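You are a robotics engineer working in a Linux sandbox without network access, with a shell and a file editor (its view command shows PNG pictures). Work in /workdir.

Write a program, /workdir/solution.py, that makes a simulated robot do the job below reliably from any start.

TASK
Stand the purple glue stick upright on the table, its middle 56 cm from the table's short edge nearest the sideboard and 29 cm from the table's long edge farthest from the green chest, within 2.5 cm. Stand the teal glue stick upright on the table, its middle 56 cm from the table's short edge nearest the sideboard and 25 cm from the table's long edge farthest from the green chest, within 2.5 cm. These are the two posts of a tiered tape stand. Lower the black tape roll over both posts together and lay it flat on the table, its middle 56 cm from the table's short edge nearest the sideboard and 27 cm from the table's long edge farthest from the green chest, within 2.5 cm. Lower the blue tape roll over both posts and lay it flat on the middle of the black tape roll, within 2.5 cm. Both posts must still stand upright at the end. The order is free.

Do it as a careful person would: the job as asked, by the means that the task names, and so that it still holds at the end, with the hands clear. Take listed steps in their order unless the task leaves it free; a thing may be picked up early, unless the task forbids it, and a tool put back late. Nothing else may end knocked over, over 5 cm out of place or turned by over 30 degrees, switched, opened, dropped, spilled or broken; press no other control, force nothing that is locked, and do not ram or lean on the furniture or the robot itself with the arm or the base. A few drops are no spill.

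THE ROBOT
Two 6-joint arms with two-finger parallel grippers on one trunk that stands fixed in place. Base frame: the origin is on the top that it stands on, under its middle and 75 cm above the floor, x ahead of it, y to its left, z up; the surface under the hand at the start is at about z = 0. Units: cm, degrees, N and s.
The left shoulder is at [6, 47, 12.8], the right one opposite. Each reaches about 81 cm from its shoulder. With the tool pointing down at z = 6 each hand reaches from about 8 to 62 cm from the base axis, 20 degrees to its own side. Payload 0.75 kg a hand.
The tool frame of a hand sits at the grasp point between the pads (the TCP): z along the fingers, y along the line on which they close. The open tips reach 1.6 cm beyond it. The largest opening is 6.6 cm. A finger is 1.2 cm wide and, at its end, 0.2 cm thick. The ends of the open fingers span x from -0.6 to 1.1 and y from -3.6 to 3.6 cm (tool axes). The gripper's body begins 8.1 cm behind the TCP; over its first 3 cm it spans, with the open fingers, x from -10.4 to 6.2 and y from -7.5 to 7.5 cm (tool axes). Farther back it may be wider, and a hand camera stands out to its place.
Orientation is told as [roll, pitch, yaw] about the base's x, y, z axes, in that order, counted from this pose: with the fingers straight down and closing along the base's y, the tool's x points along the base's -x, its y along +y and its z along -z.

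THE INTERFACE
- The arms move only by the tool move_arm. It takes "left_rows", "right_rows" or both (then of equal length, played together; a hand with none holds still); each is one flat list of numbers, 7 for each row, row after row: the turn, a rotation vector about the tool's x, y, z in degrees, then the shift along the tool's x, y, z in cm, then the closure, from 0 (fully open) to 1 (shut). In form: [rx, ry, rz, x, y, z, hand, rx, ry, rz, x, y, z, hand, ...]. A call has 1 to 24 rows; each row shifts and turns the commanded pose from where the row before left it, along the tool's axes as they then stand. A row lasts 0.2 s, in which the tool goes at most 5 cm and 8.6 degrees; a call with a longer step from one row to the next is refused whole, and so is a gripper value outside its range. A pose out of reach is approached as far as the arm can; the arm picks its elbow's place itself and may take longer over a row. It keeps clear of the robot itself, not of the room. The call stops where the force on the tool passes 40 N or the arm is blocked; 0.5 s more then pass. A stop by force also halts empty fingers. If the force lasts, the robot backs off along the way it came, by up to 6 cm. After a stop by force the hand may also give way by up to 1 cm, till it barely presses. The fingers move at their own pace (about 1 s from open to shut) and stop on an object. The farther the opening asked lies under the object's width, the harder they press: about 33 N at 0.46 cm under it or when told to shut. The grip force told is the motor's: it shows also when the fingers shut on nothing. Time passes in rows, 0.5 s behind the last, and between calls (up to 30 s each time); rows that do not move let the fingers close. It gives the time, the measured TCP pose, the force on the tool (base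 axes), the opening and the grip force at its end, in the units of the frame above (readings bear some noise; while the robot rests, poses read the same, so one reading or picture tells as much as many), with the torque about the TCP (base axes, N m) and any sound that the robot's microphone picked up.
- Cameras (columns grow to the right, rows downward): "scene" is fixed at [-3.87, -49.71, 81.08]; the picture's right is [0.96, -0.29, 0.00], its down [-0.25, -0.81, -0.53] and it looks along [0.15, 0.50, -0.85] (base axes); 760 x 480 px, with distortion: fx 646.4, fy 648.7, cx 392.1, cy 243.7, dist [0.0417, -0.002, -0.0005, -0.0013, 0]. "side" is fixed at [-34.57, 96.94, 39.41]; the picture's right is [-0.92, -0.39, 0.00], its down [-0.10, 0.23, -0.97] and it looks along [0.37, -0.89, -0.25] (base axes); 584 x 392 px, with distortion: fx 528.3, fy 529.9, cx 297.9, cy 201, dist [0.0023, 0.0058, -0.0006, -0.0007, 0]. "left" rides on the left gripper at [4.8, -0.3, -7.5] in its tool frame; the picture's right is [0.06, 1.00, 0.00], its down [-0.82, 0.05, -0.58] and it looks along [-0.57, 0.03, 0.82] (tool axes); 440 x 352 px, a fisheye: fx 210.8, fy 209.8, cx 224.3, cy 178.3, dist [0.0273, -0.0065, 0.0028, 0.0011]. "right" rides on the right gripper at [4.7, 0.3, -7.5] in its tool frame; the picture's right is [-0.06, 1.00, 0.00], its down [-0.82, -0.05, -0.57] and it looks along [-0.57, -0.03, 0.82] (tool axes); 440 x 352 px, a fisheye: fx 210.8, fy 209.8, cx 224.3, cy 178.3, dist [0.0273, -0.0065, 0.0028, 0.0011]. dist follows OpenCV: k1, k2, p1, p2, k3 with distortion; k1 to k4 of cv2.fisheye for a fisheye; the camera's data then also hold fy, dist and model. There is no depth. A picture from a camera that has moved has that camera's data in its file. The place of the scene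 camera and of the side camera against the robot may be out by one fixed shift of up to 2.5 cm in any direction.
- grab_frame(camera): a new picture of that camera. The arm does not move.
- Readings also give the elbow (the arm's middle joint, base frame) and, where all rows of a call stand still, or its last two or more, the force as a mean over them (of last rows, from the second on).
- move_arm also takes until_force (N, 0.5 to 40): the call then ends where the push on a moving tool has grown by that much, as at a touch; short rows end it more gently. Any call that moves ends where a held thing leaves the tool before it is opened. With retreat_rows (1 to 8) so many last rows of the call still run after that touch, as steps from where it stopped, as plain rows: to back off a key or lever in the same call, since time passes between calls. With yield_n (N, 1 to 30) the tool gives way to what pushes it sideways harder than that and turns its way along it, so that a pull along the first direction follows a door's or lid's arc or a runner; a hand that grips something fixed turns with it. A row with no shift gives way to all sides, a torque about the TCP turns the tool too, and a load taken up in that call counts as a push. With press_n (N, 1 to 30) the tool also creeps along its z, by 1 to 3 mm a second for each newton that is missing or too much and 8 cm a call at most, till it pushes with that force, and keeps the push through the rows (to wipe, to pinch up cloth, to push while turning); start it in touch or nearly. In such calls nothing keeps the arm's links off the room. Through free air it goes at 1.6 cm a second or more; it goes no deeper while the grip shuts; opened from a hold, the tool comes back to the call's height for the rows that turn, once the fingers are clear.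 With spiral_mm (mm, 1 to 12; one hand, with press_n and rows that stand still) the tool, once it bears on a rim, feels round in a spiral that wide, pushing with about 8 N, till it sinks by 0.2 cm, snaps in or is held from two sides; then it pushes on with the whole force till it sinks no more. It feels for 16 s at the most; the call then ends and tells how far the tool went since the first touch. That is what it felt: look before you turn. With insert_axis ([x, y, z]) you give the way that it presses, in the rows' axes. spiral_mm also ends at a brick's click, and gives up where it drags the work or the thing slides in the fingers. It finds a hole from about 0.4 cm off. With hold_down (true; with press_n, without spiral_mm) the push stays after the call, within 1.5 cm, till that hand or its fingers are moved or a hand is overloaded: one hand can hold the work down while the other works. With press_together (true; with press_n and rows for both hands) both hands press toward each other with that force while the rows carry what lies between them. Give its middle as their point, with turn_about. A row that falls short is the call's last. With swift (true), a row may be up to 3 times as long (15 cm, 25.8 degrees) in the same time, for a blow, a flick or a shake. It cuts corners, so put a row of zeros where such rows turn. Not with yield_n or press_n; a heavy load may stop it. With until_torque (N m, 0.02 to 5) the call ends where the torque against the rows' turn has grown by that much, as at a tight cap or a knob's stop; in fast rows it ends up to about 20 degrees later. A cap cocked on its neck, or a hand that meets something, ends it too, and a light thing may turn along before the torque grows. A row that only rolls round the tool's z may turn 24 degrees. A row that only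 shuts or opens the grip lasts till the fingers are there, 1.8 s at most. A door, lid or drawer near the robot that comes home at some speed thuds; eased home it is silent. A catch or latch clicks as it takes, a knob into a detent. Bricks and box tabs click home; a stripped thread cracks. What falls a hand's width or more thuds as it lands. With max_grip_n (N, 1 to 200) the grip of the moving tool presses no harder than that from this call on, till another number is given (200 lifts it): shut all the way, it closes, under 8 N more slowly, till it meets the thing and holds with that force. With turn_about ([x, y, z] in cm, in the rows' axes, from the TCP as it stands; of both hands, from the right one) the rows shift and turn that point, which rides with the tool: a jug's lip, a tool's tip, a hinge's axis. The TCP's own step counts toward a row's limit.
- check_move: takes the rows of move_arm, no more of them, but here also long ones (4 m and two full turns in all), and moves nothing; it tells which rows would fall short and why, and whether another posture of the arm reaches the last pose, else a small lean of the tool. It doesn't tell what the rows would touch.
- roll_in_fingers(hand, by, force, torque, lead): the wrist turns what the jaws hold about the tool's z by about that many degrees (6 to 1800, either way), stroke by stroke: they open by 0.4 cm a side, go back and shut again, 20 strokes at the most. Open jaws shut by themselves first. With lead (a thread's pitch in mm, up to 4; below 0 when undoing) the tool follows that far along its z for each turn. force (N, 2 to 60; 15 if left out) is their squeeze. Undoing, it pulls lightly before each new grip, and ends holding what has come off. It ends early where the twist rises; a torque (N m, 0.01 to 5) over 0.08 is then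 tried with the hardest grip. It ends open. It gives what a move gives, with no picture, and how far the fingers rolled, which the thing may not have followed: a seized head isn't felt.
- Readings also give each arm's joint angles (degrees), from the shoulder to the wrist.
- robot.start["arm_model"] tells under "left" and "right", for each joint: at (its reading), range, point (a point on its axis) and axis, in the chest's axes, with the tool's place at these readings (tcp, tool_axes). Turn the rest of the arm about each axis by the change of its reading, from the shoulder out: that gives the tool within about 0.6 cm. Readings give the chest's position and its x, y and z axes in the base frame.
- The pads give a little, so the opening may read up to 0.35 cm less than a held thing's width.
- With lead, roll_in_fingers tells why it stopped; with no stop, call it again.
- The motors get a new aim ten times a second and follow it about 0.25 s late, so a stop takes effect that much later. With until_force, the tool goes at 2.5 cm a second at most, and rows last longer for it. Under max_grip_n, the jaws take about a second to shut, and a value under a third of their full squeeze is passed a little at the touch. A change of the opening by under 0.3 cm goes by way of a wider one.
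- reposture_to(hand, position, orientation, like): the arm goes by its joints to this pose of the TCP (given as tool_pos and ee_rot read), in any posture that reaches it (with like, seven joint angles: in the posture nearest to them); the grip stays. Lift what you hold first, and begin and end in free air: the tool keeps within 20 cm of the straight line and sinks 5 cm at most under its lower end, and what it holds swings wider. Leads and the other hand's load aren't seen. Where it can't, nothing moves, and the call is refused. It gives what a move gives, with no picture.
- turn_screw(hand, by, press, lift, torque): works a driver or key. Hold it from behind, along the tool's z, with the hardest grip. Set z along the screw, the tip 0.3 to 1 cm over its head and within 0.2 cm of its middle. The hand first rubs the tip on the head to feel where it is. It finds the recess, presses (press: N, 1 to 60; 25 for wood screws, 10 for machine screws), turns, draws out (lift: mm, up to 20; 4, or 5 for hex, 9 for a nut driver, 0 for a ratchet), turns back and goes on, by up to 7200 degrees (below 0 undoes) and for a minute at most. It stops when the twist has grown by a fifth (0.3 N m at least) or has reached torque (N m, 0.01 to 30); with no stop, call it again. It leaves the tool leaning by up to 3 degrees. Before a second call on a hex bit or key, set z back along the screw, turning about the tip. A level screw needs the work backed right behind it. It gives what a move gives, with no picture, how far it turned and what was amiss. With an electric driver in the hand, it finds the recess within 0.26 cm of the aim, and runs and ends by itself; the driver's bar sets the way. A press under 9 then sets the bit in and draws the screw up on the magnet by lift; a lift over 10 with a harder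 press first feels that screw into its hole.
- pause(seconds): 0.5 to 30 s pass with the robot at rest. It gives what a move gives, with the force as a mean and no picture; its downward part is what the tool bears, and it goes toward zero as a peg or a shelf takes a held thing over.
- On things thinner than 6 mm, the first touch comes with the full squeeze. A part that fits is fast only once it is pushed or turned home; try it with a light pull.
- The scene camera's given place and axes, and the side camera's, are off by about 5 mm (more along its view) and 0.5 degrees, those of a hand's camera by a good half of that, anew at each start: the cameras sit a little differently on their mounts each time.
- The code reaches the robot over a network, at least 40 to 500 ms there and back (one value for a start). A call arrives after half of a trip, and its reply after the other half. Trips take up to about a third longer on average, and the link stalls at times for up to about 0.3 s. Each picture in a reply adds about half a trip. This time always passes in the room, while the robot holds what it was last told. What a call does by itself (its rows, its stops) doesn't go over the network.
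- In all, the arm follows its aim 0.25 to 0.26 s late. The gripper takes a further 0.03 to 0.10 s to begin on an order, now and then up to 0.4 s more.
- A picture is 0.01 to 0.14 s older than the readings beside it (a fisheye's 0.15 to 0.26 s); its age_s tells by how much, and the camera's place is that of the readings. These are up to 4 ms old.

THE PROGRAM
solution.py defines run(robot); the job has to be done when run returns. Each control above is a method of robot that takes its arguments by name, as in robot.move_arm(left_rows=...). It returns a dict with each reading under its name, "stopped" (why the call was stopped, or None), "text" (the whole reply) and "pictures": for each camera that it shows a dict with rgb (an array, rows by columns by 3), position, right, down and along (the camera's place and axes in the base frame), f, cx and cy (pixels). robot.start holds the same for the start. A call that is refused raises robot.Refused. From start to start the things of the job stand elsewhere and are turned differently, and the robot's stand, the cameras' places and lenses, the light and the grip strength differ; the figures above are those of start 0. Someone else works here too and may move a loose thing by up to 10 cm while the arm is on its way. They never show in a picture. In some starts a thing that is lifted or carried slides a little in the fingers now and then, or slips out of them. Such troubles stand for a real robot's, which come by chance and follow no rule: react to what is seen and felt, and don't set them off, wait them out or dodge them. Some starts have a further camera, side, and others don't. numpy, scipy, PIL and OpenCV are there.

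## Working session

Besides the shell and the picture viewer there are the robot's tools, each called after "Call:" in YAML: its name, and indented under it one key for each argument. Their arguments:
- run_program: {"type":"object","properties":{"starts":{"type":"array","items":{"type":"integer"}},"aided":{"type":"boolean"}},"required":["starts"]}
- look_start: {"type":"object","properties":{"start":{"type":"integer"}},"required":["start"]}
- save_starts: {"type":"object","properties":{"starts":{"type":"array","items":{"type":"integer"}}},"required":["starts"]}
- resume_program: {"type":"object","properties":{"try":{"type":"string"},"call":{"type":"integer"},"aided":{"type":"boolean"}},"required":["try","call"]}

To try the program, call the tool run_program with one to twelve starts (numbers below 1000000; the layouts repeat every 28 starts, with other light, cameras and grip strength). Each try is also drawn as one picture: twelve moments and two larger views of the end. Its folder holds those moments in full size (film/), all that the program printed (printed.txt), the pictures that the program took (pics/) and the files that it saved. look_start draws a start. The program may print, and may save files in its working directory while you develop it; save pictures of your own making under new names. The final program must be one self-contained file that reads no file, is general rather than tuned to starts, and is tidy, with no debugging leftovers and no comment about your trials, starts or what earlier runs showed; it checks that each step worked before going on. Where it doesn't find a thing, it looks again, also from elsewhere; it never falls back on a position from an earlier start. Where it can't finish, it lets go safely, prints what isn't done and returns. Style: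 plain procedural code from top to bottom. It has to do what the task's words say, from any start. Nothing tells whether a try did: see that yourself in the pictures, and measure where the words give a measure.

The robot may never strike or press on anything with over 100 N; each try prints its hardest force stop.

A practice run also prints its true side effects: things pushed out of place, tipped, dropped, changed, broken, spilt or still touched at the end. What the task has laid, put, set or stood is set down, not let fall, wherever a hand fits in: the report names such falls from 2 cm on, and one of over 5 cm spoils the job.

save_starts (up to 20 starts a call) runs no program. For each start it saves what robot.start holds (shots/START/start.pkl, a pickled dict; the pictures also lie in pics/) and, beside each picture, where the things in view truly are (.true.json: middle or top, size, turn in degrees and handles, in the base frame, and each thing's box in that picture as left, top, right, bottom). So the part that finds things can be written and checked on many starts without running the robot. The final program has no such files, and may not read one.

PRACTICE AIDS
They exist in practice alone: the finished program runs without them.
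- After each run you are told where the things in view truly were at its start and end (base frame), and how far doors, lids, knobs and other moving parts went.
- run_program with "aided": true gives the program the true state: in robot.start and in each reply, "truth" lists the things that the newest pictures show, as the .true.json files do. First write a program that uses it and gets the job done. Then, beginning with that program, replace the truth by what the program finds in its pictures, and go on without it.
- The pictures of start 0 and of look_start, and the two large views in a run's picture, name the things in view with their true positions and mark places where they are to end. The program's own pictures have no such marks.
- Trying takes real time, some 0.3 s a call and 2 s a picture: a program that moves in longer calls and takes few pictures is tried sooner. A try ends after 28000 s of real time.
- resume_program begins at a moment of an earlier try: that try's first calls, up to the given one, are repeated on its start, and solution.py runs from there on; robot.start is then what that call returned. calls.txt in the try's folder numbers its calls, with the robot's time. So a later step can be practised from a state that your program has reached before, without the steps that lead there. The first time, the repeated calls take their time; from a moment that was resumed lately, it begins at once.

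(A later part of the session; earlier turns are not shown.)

Call:
run_program:
  starts: [200,201,202,203,204,205]

```text
start 200: the program ran to its end; ended at 388 s after 302 calls; force stops 0; side effects: none; picture: runs/017_start200/film.png
truly, at the start (base frame, cm): glue stick middle [22.1, -19.4, 4.9], turned 132.0 degrees; work table top [32.6, 9.2, 0.0], turned 90.0 degrees; glue stick middle [29.4, -11.4, 4.9], turned -164.0 degrees; duct tape middle [4.1, -29.0, 2.4], turned 59.0 degrees; masking tape middle [6.2, 17.5, 1.3], turned -83.0 degrees; tub lid middle [32.0, 16.8, 7.4], turned 83.0 degrees; wooden stick middle [48.8, -2.9, 7.0], turned 158.0 degrees; ice cream tub middle [32.0, 16.8, 3.8], turned 83.0 degrees; fruit bread pack middle [46.9, -2.3, 3.0], turned -135.0 degrees; ink pad middle [35.0, -29.0, 0.8], turned 90.0 degrees; cake pack middle [46.1, 9.7, 3.1], turned 150.0 degrees; rubber stamp middle [37.0, -18.0, 3.9], turned 100.0 degrees; index card middle [41.0, -43.0, 0.1], turned 178.0 degrees; wooden bowl middle [54.0, 4.8, 3.1], turned 90.0 degrees; packing box middle [26.0, -54.0, 2.5], turned 92.0 degrees; wafer pack middle [54.8, 3.0, 2.0], turned 155.0 degrees
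truly, at the end (base frame, cm): glue stick middle [18.8, -11.6, 4.9], turned 128.0 degrees; work table top [32.6, 9.2, 0.0], turned 90.0 degrees; glue stick middle [16.0, -11.6, 4.9], turned -158.0 degrees; duct tape middle [17.5, -10.4, 2.4], turned 59.0 degrees; masking tape middle [17.4, -10.3, 6.1], turned -80.0 degrees; index card middle [41.0, -43.0, 0.1], turned 178.0 degrees; top bag of the finished pile middle [49.8, 59.2, 2.1], its own corners [[56.4, 52.5, 1.8], [53.2, 68.5, 2.2], [43.1, 66.4, 2.2], [46.3, 50.5, 1.7]], 100% lying open; pressed-flat bag blank middle [50.5, 36.1, 1.2], its own corners [[60.0, 34.7, 1.7], [47.6, 45.3, 1.0], [40.9, 37.4, 0.5], [53.3, 26.9, 1.1]], 100% lying open; top blank of the fanned pile middle [54.8, 37.6, 1.9], its own corners [[62.3, 32.5, 2.1], [53.8, 44.8, 1.9], [54.2, 46.8, 2.0], [63.4, 33.3, 2.2]], 52% lying open; pressed-flat bag blank middle [52.6, 35.8, 1.5], its own corners [[61.8, 32.9, 1.9], [51.3, 45.4, 1.5], [43.5, 38.8, 0.9], [53.9, 26.3, 1.4]], 100% lying open; pressed-flat bag blank middle [55.2, 37.3, 1.8], its own corners [[64.3, 33.9, 2.0], [54.5, 46.9, 1.8], [46.2, 40.7, 1.3], [56.0, 27.7, 1.6]], 100% lying open; pressed-flat bag blank middle [55.4, 35.9, 1.6], its own corners [[64.6, 33.1, 1.8], [54.0, 45.4, 1.6], [46.2, 38.7, 1.0], [56.8, 26.3, 1.3]], 100% lying open; plain paper slip middle [32.8, 36.6, 0.1], its own corners [[39.0, 29.8, 0.1], [41.1, 40.6, 0.1], [26.6, 43.4, 0.1], [24.5, 32.6, 0.1]], 100% lying open; pressed-flat bag blank middle [57.2, 35.8, 1.3], its own corners [[66.7, 34.1, 1.4], [54.8, 45.1, 1.4], [47.8, 37.6, 0.8], [59.7, 26.5, 1.0]], 100% lying open; clear plastic bag middle [31.7, 36.4, 0.8], its own corners [[38.5, 26.2, 0.0], [40.5, 45.2, 0.0], [20.0, 45.7, 0.2], [18.3,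 29.5, 0.2]], 100% lying open; pressed-flat waffle bag middle [52.2, 61.3, 0.2], its own corners [[59.2, 54.8, 0.2], [55.1, 70.5, 0.2], [45.1, 67.9, 0.2], [49.3, 52.2, 0.2]], 100% lying open
truly, parts that move: kitchen scale tare button slides from 0 (shut) to 2 (open) mm: -0 at the start, -0 to -0 on the way, -0 at the end
The tape stand is built.

start 201: the program ran to its end; ended at 511 s after 308 calls; force stops 0; side effects: none; picture: runs/017_start201/film.png
truly, at the start (base frame, cm): glue stick middle [21.5, -9.3, 4.9], turned -59.0 degrees; work table top [32.6, 19.2, 0.0], turned 90.0 degrees; glue stick middle [27.9, 1.9, 4.9], turned -9.0 degrees; duct tape middle [5.7, -16.5, 2.4], turned 20.0 degrees; masking tape middle [7.4, 15.0, 1.3], turned 68.0 degrees; wooden stick middle [48.8, 7.1, 7.0], turned 158.0 degrees; index card middle [41.0, -33.0, 0.1], turned 178.0 degrees; fruit bread pack middle [46.9, 7.7, 3.0], turned -135.0 degrees; ink pad middle [35.0, -19.0, 0.8], turned 90.0 degrees; tub lid middle [32.0, 26.8, 7.4], turned 83.0 degrees; cake pack middle [46.1, 19.7, 3.1], turned 150.0 degrees; rubber stamp middle [37.0, -8.0, 3.9], turned 100.0 degrees; ice cream tub middle [32.0, 26.8, 3.8], turned 83.0 degrees; wooden bowl middle [54.0, 14.8, 3.1], turned 90.0 degrees; wafer pack middle [54.8, 13.0, 2.0], turned 155.0 degrees; packing box middle [26.0, -44.0, 2.5], turned 92.0 degrees
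truly, at the end (base frame, cm): glue stick middle [18.5, -1.7, 4.9], turned -25.0 degrees; work table top [32.6, 19.2, 0.0], turned 90.0 degrees; glue stick middle [15.3, -1.7, 4.9], turned 1.0 degrees; duct tape middle [17.0, -0.6, 2.4], turned 75.0 degrees; masking tape middle [16.8, -0.7, 6.1], turned 75.0 degrees; pressed-flat bag blank middle [50.5, 46.1, 1.2], its own corners [[60.0, 44.7, 1.7], [47.6, 55.3, 1.0], [40.9, 47.4, 0.5], [53.3, 36.9, 1.1]], 100% lying open; pressed-flat bag blank middle [52.6, 45.8, 1.5], its own corners [[61.8, 42.9, 1.9], [51.3, 55.4, 1.5], [43.5, 48.8, 0.9], [53.9, 36.3, 1.4]], 100% lying open; top blank of the fanned pile middle [54.8, 47.6, 1.9], its own corners [[62.3, 42.5, 2.1], [53.8, 54.8, 1.9], [54.2, 56.8, 2.0], [63.4, 43.3, 2.2]], 52% lying open; pressed-flat bag blank middle [55.2, 47.3, 1.8], its own corners [[64.3, 43.9, 2.0], [54.5, 56.9, 1.8], [46.2, 50.7, 1.3], [56.0, 37.7, 1.6]], 100% lying open; pressed-flat bag blank middle [55.4, 45.9, 1.6], its own corners [[64.6, 43.1, 1.8], [54.0, 55.4, 1.6], [46.2, 48.7, 1.0], [56.8, 36.3, 1.3]], 100% lying open; clear plastic bag middle [31.7, 46.4, 0.8], its own corners [[38.5, 36.2, 0.0], [40.5, 55.2, 0.0], [20.0, 55.7, 0.2], [18.3, 39.5, 0.2]], 100% lying open; plain paper slip middle [32.8, 46.6, 0.1], its own corners [[39.0, 39.8, 0.1], [41.1, 50.6, 0.1], [26.6, 53.4, 0.1], [24.5, 42.6, 0.1]], 100% lying open; pressed-flat bag blank middle [57.2, 45.8, 1.3], its own corners [[66.7, 44.1, 1.4], [54.8, 55.1, 1.4], [47.8, 47.6, 0.8], [59.7, 36.5, 1.0]], 100% lying open; plain paper slip middle [31.7, 46.8, 0.1], its own corners [[38.3, 40.3, 0.1], [39.8, 51.2, 0.1], [25.1, 53.3, 0.1], [23.6, 42.4, 0.1]], 100% lying open; pressed-flat bag blank middle [58.0, 44.4, 1.1],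 its own corners [[67.6, 43.7, 1.3], [54.5, 53.3, 1.2], [48.4, 45.0, 0.7], [61.5, 35.4, 0.8]], 100% lying open; plain paper slip middle [30.6, 47.0, 0.0], its own corners [[37.5, 40.9, 0.0], [38.4, 51.8, 0.1], [23.7, 53.1, 0.0], [22.7, 42.2, 0.0]], 100% lying open
truly, parts that move: kitchen scale tare button slides from 0 (shut) to 2 (open) mm: -0 at the start, -0 to -0 on the way, -0 at the end
The tape stand is built.

start 202: the program ran to its end; ended at 407 s after 303 calls; force stops 0; side effects: none; picture: runs/017_start202/film.png
truly, at the start (base frame, cm): glue stick middle [20.5, -19.0, 4.9], turned 76.0 degrees; work table top [32.6, 14.2, 0.0], turned 90.0 degrees; glue stick middle [26.4, -8.5, 4.9], turned -124.0 degrees; duct tape middle [4.1, -27.1, 2.4], turned -2.0 degrees; masking tape middle [5.1, 12.8, 1.3], turned -2.0 degrees; clear plastic bag middle [31.7, 41.4, 0.8], its own corners [[38.5, 31.3, 0.0], [40.5, 50.2, 0.0], [19.9, 50.8, 0.2], [18.2, 34.5, 0.2]], 100% lying open; plain paper slip middle [32.8, 41.6, 0.1], its own corners [[39.0, 34.8, 0.1], [41.1, 45.6, 0.1], [26.6, 48.4, 0.1], [24.5, 37.6, 0.1]], 100% lying open; plain paper slip middle [31.7, 41.8, 0.1], its own corners [[38.2, 35.3, 0.1], [39.8, 46.2, 0.1], [25.1, 48.3, 0.1], [23.6, 37.4, 0.1]], 100% lying open; plain paper slip middle [30.6, 42.0, 0.0], its own corners [[37.5, 35.9, 0.0], [38.4, 46.8, 0.1], [23.7, 48.1, 0.0], [22.7, 37.2, 0.0]], 100% lying open; pressed-flat bag blank middle [50.4, 41.1, 1.2], its own corners [[60.0, 39.8, 1.7], [47.6, 50.3, 1.0], [40.9, 42.5, 0.5], [53.3, 31.9, 1.1]], 100% lying open; pressed-flat bag blank middle [52.6, 40.8, 1.5], its own corners [[61.8, 37.9, 1.9], [51.3, 50.4, 1.5], [43.5, 43.8, 0.9], [53.9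, 31.3, 1.4]], 100% lying open; top blank of the fanned pile middle [54.8, 42.6, 1.9], its own corners [[62.2, 37.6, 2.1], [53.7, 49.8, 1.9], [54.2, 51.8, 2.0], [63.4, 38.4, 2.2]], 52% lying open; pressed-flat bag blank middle [55.2, 42.3, 1.8], its own corners [[64.2, 38.9, 2.0], [54.4, 51.9, 1.8], [46.2, 45.7, 1.3], [56.0, 32.7, 1.6]], 100% lying open; pressed-flat bag blank middle [55.4, 40.9, 1.6], its own corners [[64.6, 38.1, 1.8], [54.0, 50.4, 1.6], [46.2, 43.7, 1.0], [56.8, 31.4, 1.3]], 100% lying open; pressed-flat bag blank middle [56.0, 41.5, 1.4], its own corners [[65.4, 39.7, 1.6], [53.6, 50.9, 1.4], [46.5, 43.4, 0.8], [58.4, 32.2, 1.2]], 100% lying open; pressed-flat bag blank middle [57.2, 40.9, 1.3], its own corners [[66.7, 39.1, 1.4], [54.7, 50.2, 1.4], [47.8, 42.6, 0.8], [59.7, 31.5, 1.0]], 100% lying open
truly, at the end (base frame, cm): glue stick middle [18.5, -6.6, 4.9], turned 76.0 degrees; glue stick middle [15.4, -6.6, 4.9], turned -125.0 degrees; duct tape middle [17.1, -5.5, 2.4], turned -5.0 degrees; masking tape middle [16.9, -5.5, 6.1], turned -3.0 degrees; pressed-flat bag blank middle [50.4, 41.1, 1.2], its own corners [[60.0, 39.8, 1.7], [47.6, 50.3, 1.0], [40.9, 42.5, 0.5], [53.3, 31.9, 1.1]], 100% lying open; index card middle [41.0, -38.0, 0.1], turned 178.0 degrees; pressed-flat bag blank middle [52.6, 40.8, 1.5], its own corners [[61.8, 37.9, 1.9], [51.3, 50.4, 1.5], [43.5, 43.8, 0.9], [53.9, 31.3, 1.4]], 100% lying open; top blank of the fanned pile middle [54.8, 42.6, 1.9], its own corners [[62.2, 37.6, 2.1], [53.7, 49.8, 1.9], [54.2, 51.8, 2.0], [63.4, 38.4, 2.2]], 52% lying open; pressed-flat bag blank middle [55.2, 42.3, 1.8], its own corners [[64.2, 38.9, 2.0], [54.4, 51.9, 1.8], [46.2, 45.7, 1.3], [56.0, 32.7, 1.6]], 100% lying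 open; pressed-flat bag blank middle [55.4, 40.9, 1.6], its own corners [[64.6, 38.1, 1.8], [54.0, 50.4, 1.6], [46.2, 43.7, 1.0], [56.8, 31.4, 1.3]], 100% lying open; clear plastic bag middle [31.7, 41.4, 0.8], its own corners [[38.5, 31.3, 0.0], [40.5, 50.2, 0.0], [19.9, 50.8, 0.2], [18.2, 34.5, 0.2]], 100% lying open; plain paper slip middle [32.8, 41.6, 0.1], its own corners [[39.0, 34.8, 0.1], [41.1, 45.6, 0.1], [26.6, 48.4, 0.1], [24.5, 37.6, 0.1]], 100% lying open; plain paper slip middle [31.7, 41.8, 0.1], its own corners [[38.2, 35.3, 0.1], [39.8, 46.2, 0.1], [25.1, 48.3, 0.1], [23.6, 37.4, 0.1]], 100% lying open; plain paper slip middle [30.6, 42.0, 0.0], its own corners [[37.5, 35.9, 0.0], [38.4, 46.8, 0.1], [23.7, 48.1, 0.0], [22.7, 37.2, 0.0]], 100% lying open; pressed-flat bag blank middle [57.2, 40.9, 1.3], its own corners [[66.7, 39.1, 1.4], [54.7, 50.2, 1.4], [47.8, 42.6, 0.8], [59.7, 31.5, 1.0]], 100% lying open; pressed-flat bag blank middle [58.0, 39.4, 1.1], its own corners [[67.6, 38.7, 1.3], [54.5, 48.4, 1.2], [48.4, 40.1, 0.7], [61.5, 30.4, 0.8]], 100% lying open
truly, parts that move: kitchen scale tare button slides from 0 (shut) to 2 (open) mm: -0 at the start, -0 to -0 on the way, -0 at the end
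The tape stand is built.

start 203: the program ran to its end; ended at 439 s after 301 calls; force stops 0; side effects: none; picture: runs/017_start203/film.png
truly, at the start (base frame, cm): glue stick middle [31.2, -12.6, 4.9], turned -50.0 degrees; work table top [32.6, 14.2, 0.0], turned 90.0 degrees; glue stick middle [25.6, -3.7, 4.9], turned -142.0 degrees; duct tape middle [13.6, -20.2, 2.4], turned -17.0 degrees; masking tape middle [4.1, 16.3, 1.3], turned 17.0 degrees; tub lid middle [32.0, 21.8, 7.4], turned 83.0 degrees; rubber stamp middle [37.0, -13.0, 3.9], turned 100.0 degrees; ink pad middle [35.0, -24.0, 0.8], turned 90.0 degrees; wooden stick middle [48.8, 2.1, 7.0], turned 158.0 degrees; ice cream tub middle [32.0, 21.8, 3.8], turned 83.0 degrees; fruit bread pack middle [46.9, 2.7, 3.0], turned -135.0 degrees; cake pack middle [46.1, 14.7, 3.1], turned 150.0 degrees; index card middle [41.0, -38.0, 0.1], turned 178.0 degrees; wooden bowl middle [54.0, 9.8, 3.1], turned 90.0 degrees; wafer pack middle [54.8, 8.0, 2.0], turned 155.0 degrees; drink sachet middle [55.9, 18.6, 4.8], turned 89.0 degrees
truly, at the end (base frame, cm): glue stick middle [18.6, -6.5, 4.9], turned -51.0 degrees; work table top [32.6, 14.2, 0.0], turned 90.0 degrees; glue stick middle [15.6, -6.5, 4.9], turned -142.0 degrees; duct tape middle [17.2, -5.3, 2.4], turned -15.0 degrees; masking tape middle [17.1, -5.3, 6.1], turned 34.0 degrees; pressed-flat bag blank middle [50.5, 41.1, 1.2], its own corners [[60.0, 39.7, 1.7], [47.6, 50.3, 1.0], [40.9, 42.4, 0.5], [53.3, 31.9, 1.1]], 100% lying open; pressed-flat bag blank middle [52.6, 40.8, 1.5], its own corners [[61.8, 37.9, 1.9], [51.3, 50.4, 1.5], [43.5, 43.8, 0.9], [53.9, 31.3, 1.4]], 100% lying open; top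 blank of the fanned pile middle [54.8, 42.6, 1.9], its own corners [[62.3, 37.5, 2.1], [53.8, 49.8, 1.9], [54.2, 51.8, 2.0], [63.4, 38.3, 2.2]], 52% lying open; pressed-flat bag blank middle [55.2, 42.3, 1.8], its own corners [[64.3, 38.9, 2.0], [54.5, 51.9, 1.8], [46.2, 45.7, 1.3], [56.0, 32.7, 1.6]], 100% lying open; index card middle [41.0, -38.0, 0.1], turned 178.0 degrees; pressed-flat bag blank middle [55.4, 40.9, 1.6], its own corners [[64.6, 38.1, 1.8], [54.0, 50.4, 1.6], [46.2, 43.7, 1.0], [56.8, 31.3, 1.3]], 100% lying open; plain paper slip middle [32.8, 41.6, 0.1], its own corners [[39.0, 34.8, 0.1], [41.1, 45.6, 0.1], [26.6, 48.4, 0.1], [24.5, 37.6, 0.1]], 100% lying open; clear plastic bag middle [31.7, 41.4, 0.8], its own corners [[38.5, 31.2, 0.0], [40.5, 50.2, 0.0], [20.0, 50.7, 0.2], [18.3, 34.5, 0.2]], 100% lying open; plain paper slip middle [31.7, 41.8, 0.1], its own corners [[38.3, 35.3, 0.1], [39.8, 46.2, 0.1], [25.1, 48.3, 0.1], [23.6, 37.4, 0.1]], 100% lying open; pressed-flat bag blank middle [57.2, 40.8, 1.3], its own corners [[66.7, 39.1, 1.4], [54.8, 50.1, 1.4], [47.8, 42.6, 0.8], [59.7, 31.5, 1.0]], 100% lying open; plain paper slip middle [30.6, 42.0, 0.0], its own corners [[37.5, 35.9, 0.0], [38.4, 46.8, 0.1], [23.7, 48.1, 0.0], [22.7, 37.2, 0.0]], 100% lying open
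truly, parts that move: kitchen scale tare button slides from 0 (shut) to 2 (open) mm: -0 at the start, -0 to -0 on the way, -0 at the end
The tape stand is built.

start 204: the program ran to its end; ended at 593 s after 354 calls; force stops 0; side effects: none; picture: runs/017_start204/film.png
truly, at the start (base frame, cm): glue stick middle [28.5, -5.9, 4.9], turned -53.0 degrees; work table top [32.6, 19.2, 0.0], turned 90.0 degrees; glue stick middle [13.8, 8.8, 4.9], turned 154.0 degrees; duct tape middle [1.6, -19.9, 2.4], turned -166.0 degrees; masking tape middle [14.3, 28.2, 1.3], turned 53.0 degrees; tub lid middle [32.0, 26.8, 7.4], turned 83.0 degrees; rubber stamp middle [37.0, -8.0, 3.9], turned 100.0 degrees; wooden stick middle [48.8, 7.1, 7.0], turned 158.0 degrees; ink pad middle [35.0, -19.0, 0.8], turned 90.0 degrees; ice cream tub middle [32.0, 26.8, 3.8], turned 83.0 degrees; cake pack middle [46.1, 19.7, 3.1], turned 150.0 degrees; fruit bread pack middle [46.9, 7.7, 3.0], turned -135.0 degrees; wooden bowl middle [54.0, 14.8, 3.1], turned 90.0 degrees; wafer pack middle [54.8, 13.0, 2.0], turned 155.0 degrees; drink sachet middle [55.9, 23.6, 4.8], turned 89.0 degrees; index card middle [41.0, -33.0, 0.1], turned 178.0 degrees
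truly, at the end (base frame, cm): glue stick middle [18.4, -1.8, 4.9], turned -53.0 degrees; work table top [32.6, 19.2, 0.0], turned 90.0 degrees; glue stick middle [15.3, -1.8, 4.9], turned 154.0 degrees; duct tape middle [16.9, -0.8, 2.4], turned -165.0 degrees; masking tape middle [16.9, -0.7, 6.1], turned 79.0 degrees; pressed-flat bag blank middle [50.4, 46.1, 1.2], its own corners [[60.0, 44.8, 1.7], [47.6, 55.3, 1.0], [40.9, 47.5, 0.5], [53.3, 36.9, 1.1]], 100% lying open; pressed-flat bag blank middle [52.6, 45.8, 1.5], its own corners [[61.8, 42.9, 1.9], [51.3, 55.4, 1.5], [43.5, 48.8, 0.9], [53.9, 36.3, 1.4]], 100% lying open; top blank of the fanned pile middle [54.8, 47.6, 1.9], its own corners [[62.2, 42.6, 2.1], [53.7, 54.8, 1.9], [54.2, 56.8, 2.0], [63.4, 43.4, 2.2]], 52% lying open; pressed-flat bag blank middle [55.2, 47.3, 1.8], its own corners [[64.2, 43.9, 2.0], [54.4, 56.9, 1.8], [46.2, 50.7, 1.3], [56.0, 37.7, 1.6]], 100% lying open; pressed-flat bag blank middle [55.4, 45.9, 1.6], its own corners [[64.6, 43.1, 1.8], [54.0, 55.4, 1.6], [46.2, 48.7, 1.0], [56.8, 36.4, 1.3]], 100% lying open; clear plastic bag middle [31.7, 46.4, 0.8], its own corners [[38.5, 36.3, 0.0], [40.5, 55.2, 0.0], [19.9, 55.8, 0.2], [18.2, 39.5, 0.2]], 100% lying open; plain paper slip middle [32.8, 46.6, 0.1], its own corners [[39.0, 39.8, 0.1], [41.1, 50.6, 0.1], [26.6, 53.4, 0.1], [24.5, 42.6, 0.1]], 100% lying open; plain paper slip middle [31.7, 46.8, 0.1], its own corners [[38.2, 40.3, 0.1], [39.8, 51.2, 0.1], [25.1, 53.3, 0.1], [23.6, 42.4, 0.1]], 100% lying open; pressed-flat bag blank middle [57.2, 45.9, 1.3], its own corners [[66.7, 44.1, 1.4], [54.7, 55.2, 1.4], [47.8, 47.6, 0.8], [59.7, 36.5, 1.0]], 100% lying open; plain paper slip middle [30.6, 47.0, 0.0], its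 own corners [[37.5, 40.9, 0.0], [38.4, 51.8, 0.1], [23.7, 53.1, 0.0], [22.7, 42.2, 0.0]], 100% lying open; pressed-flat bag blank middle [58.0, 44.4, 1.1], its own corners [[67.6, 43.7, 1.3], [54.5, 53.4, 1.2], [48.4, 45.1, 0.7], [61.5, 35.4, 0.8]], 100% lying open
truly, parts that move: kitchen scale tare button slides from 0 (shut) to 2 (open) mm: -0 at the start, -0 to -0 on the way, -0 at the end
Looking again: the black tape roll isn't where it was
The tape stand is built.

start 205: the program ran to its end; ended at 523 s after 344 calls; force stops 0; side effects: none; picture: runs/017_start205/film.png
truly, at the start (base frame, cm): glue stick middle [31.7, -14.7, 4.9], turned 59.0 degrees; work table top [32.6, 9.2, 0.0], turned 90.0 degrees; glue stick middle [24.0, -9.2, 4.9], turned -59.0 degrees; duct tape middle [6.1, -27.4, 2.4], turned 64.0 degrees; masking tape middle [7.4, 14.0, 1.3], turned 114.0 degrees; clear plastic bag middle [31.7, 36.4, 0.8], its own corners [[38.5, 26.3, 0.0], [40.5, 45.2, 0.0], [19.9, 45.8, 0.2], [18.2, 29.5, 0.2]], 100% lying open; plain paper slip middle [32.8, 36.6, 0.1], its own corners [[39.0, 29.8, 0.1], [41.1, 40.6, 0.1], [26.6, 43.4, 0.1], [24.5, 32.6, 0.1]], 100% lying open; plain paper slip middle [31.7, 36.8, 0.1], its own corners [[38.2, 30.3, 0.1], [39.8, 41.2, 0.1], [25.1, 43.3, 0.1], [23.6, 32.4, 0.1]], 100% lying open; top bag of the finished pile middle [49.8, 59.2, 2.1], its own corners [[56.4, 52.5, 1.8], [53.2, 68.5, 2.2], [43.1, 66.5, 2.2], [46.3, 50.5, 1.7]], 100% lying open; plain paper slip middle [30.6, 37.0, 0.0], its own corners [[37.5, 30.9, 0.0], [38.4, 41.8, 0.1], [23.7, 43.1, 0.0], [22.7, 32.2, 0.0]], 100% lying open; second bag of the finished pile middle [49.9, 59.8, 2.0], its own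 corners [[56.6, 53.2, 1.7], [53.3, 69.1, 2.1], [43.2, 67.0, 2.1], [46.5, 51.1, 1.6]], 100% lying open; pressed-flat bag blank middle [50.4, 36.1, 1.2], its own corners [[60.0, 34.8, 1.7], [47.6, 45.3, 1.0], [40.9, 37.5, 0.5], [53.3, 26.9, 1.1]], 100% lying open; pressed-flat bag blank middle [52.6, 35.8, 1.5], its own corners [[61.8, 32.9, 1.9], [51.3, 45.4, 1.5], [43.5, 38.8, 0.9], [53.9, 26.3, 1.4]], 100% lying open; top blank of the fanned pile middle [54.8, 37.6, 1.9], its own corners [[62.2, 32.6, 2.1], [53.7, 44.8, 1.9], [54.2, 46.8, 2.0], [63.4, 33.4, 2.2]], 52% lying open; pressed-flat bag blank middle [55.2, 37.3, 1.8], its own corners [[64.2, 33.9, 2.0], [54.4, 46.9, 1.8], [46.2, 40.7, 1.3], [56.0, 27.7, 1.6]], 100% lying open; water dish middle [23.5, 55.0, 1.6], turned 90.0 degrees
truly, at the end (base frame, cm): glue stick middle [18.5, -11.7, 4.9], turned 52.0 degrees; work table top [32.6, 9.2, 0.0], turned 90.0 degrees; glue stick middle [15.5, -11.7, 4.9], turned -59.0 degrees; duct tape middle [17.1, -10.5, 2.4], turned 38.0 degrees; masking tape middle [17.0, -10.5, 6.1], turned 106.0 degrees; index card middle [41.0, -43.0, 0.1], turned 178.0 degrees; top bag of the finished pile middle [49.8, 59.2, 2.1], its own corners [[56.4, 52.5, 1.8], [53.2, 68.5, 2.2], [43.1, 66.5, 2.2], [46.3, 50.5, 1.7]], 100% lying open; pressed-flat bag blank middle [50.4, 36.1, 1.2], its own corners [[60.0, 34.8, 1.7], [47.6, 45.3, 1.0], [40.9, 37.5, 0.5], [53.3, 26.9, 1.1]], 100% lying open; second bag of the finished pile middle [49.9, 59.8, 2.0], its own corners [[56.6, 53.2, 1.7], [53.3, 69.1, 2.1], [43.2, 67.0, 2.1], [46.5, 51.1, 1.6]], 100% lying open; top blank of the fanned pile middle [54.8, 37.6, 1.9], its own corners [[62.2, 32.6, 2.1], [53.7, 44.8, 1.9], [54.2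, 46.8, 2.0], [63.4, 33.4, 2.2]], 52% lying open; pressed-flat bag blank middle [52.6, 35.8, 1.5], its own corners [[61.8, 32.9, 1.9], [51.3, 45.4, 1.5], [43.5, 38.8, 0.9], [53.9, 26.3, 1.4]], 100% lying open; pressed-flat bag blank middle [55.2, 37.3, 1.8], its own corners [[64.2, 33.9, 2.0], [54.4, 46.9, 1.8], [46.2, 40.7, 1.3], [56.0, 27.7, 1.6]], 100% lying open; clear plastic bag middle [31.7, 36.4, 0.8], its own corners [[38.5, 26.3, 0.0], [40.5, 45.2, 0.0], [19.9, 45.8, 0.2], [18.2, 29.5, 0.2]], 100% lying open; plain paper slip middle [32.8, 36.6, 0.1], its own corners [[39.0, 29.8, 0.1], [41.1, 40.6, 0.1], [26.6, 43.4, 0.1], [24.5, 32.6, 0.1]], 100% lying open; pressed-flat bag blank middle [55.4, 35.9, 1.6], its own corners [[64.6, 33.1, 1.8], [54.0, 45.4, 1.6], [46.2, 38.7, 1.0], [56.8, 26.4, 1.3]], 100% lying open; plain paper slip middle [31.7, 36.8, 0.1], its own corners [[38.2, 30.3, 0.1], [39.8, 41.2, 0.1], [25.1, 43.3, 0.1], [23.6, 32.4, 0.1]], 100% lying open
truly, parts that move: kitchen scale tare button slides from 0 (shut) to 2 (open) mm: -0 at the start, -0 to -0 on the way, -0 at the end
Looking again: the black tape roll isn't where it was
The tape stand is built.
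```

```bash
cd /workdir; ls runs/017_start200 runs/017_start200/film; ls runs/017_start200/pics | tail -30 | tr '\n' ' '; python3 - <<'EOF'
import glob,cv2,numpy as np
ims=[]
for s in range(200,206):
    f=sorted(glob.glob(f'/workdir/runs/017_start{s}/pics/*scene.png'))[-1]; im=cv2.imread(f)
    im=cv2.resize(im[130:400,300:600],None,fx=1.4,fy=1.4,interpolation=cv2.INTER_CUBIC); cv2.putText(im,str(s),(5,22),0,.7,(0,255,255),2); ims.append(im)
cv2.imwrite('/workdir/tmp/a.png',np.vstack([np.hstack(ims[:3]),np.hstack(ims[3:])]))
EOF
```

```text
runs/017_start200:
calls.txt
film
film.png
pics
printed.txt
solution.py

runs/017_start200/film:
00_0s.png
01_16s.png
02_34s.png
03_48s.png
04_69s.png
05_118s.png
06_140s.png
07_174s.png
08_215s.png
09_267s.png
10_325s.png
11_388s.png
279_left.json 279_left.png 284_left.json 284_left.png 293_left.json 293_left.png 295_scene.json 295_scene.png 300_scene.json 300_scene.png 303_right.json 303_right.png 306_right.json 306_right.png 309_right.json 309_right.png 312_right.json 312_right.png 316_right.json 316_right.png 319_right.json 319_right.png 323_left.json 323_left.png 326_left.json 326_left.png 330_left.json 330_left.png 333_left.json 333_left.png 
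```

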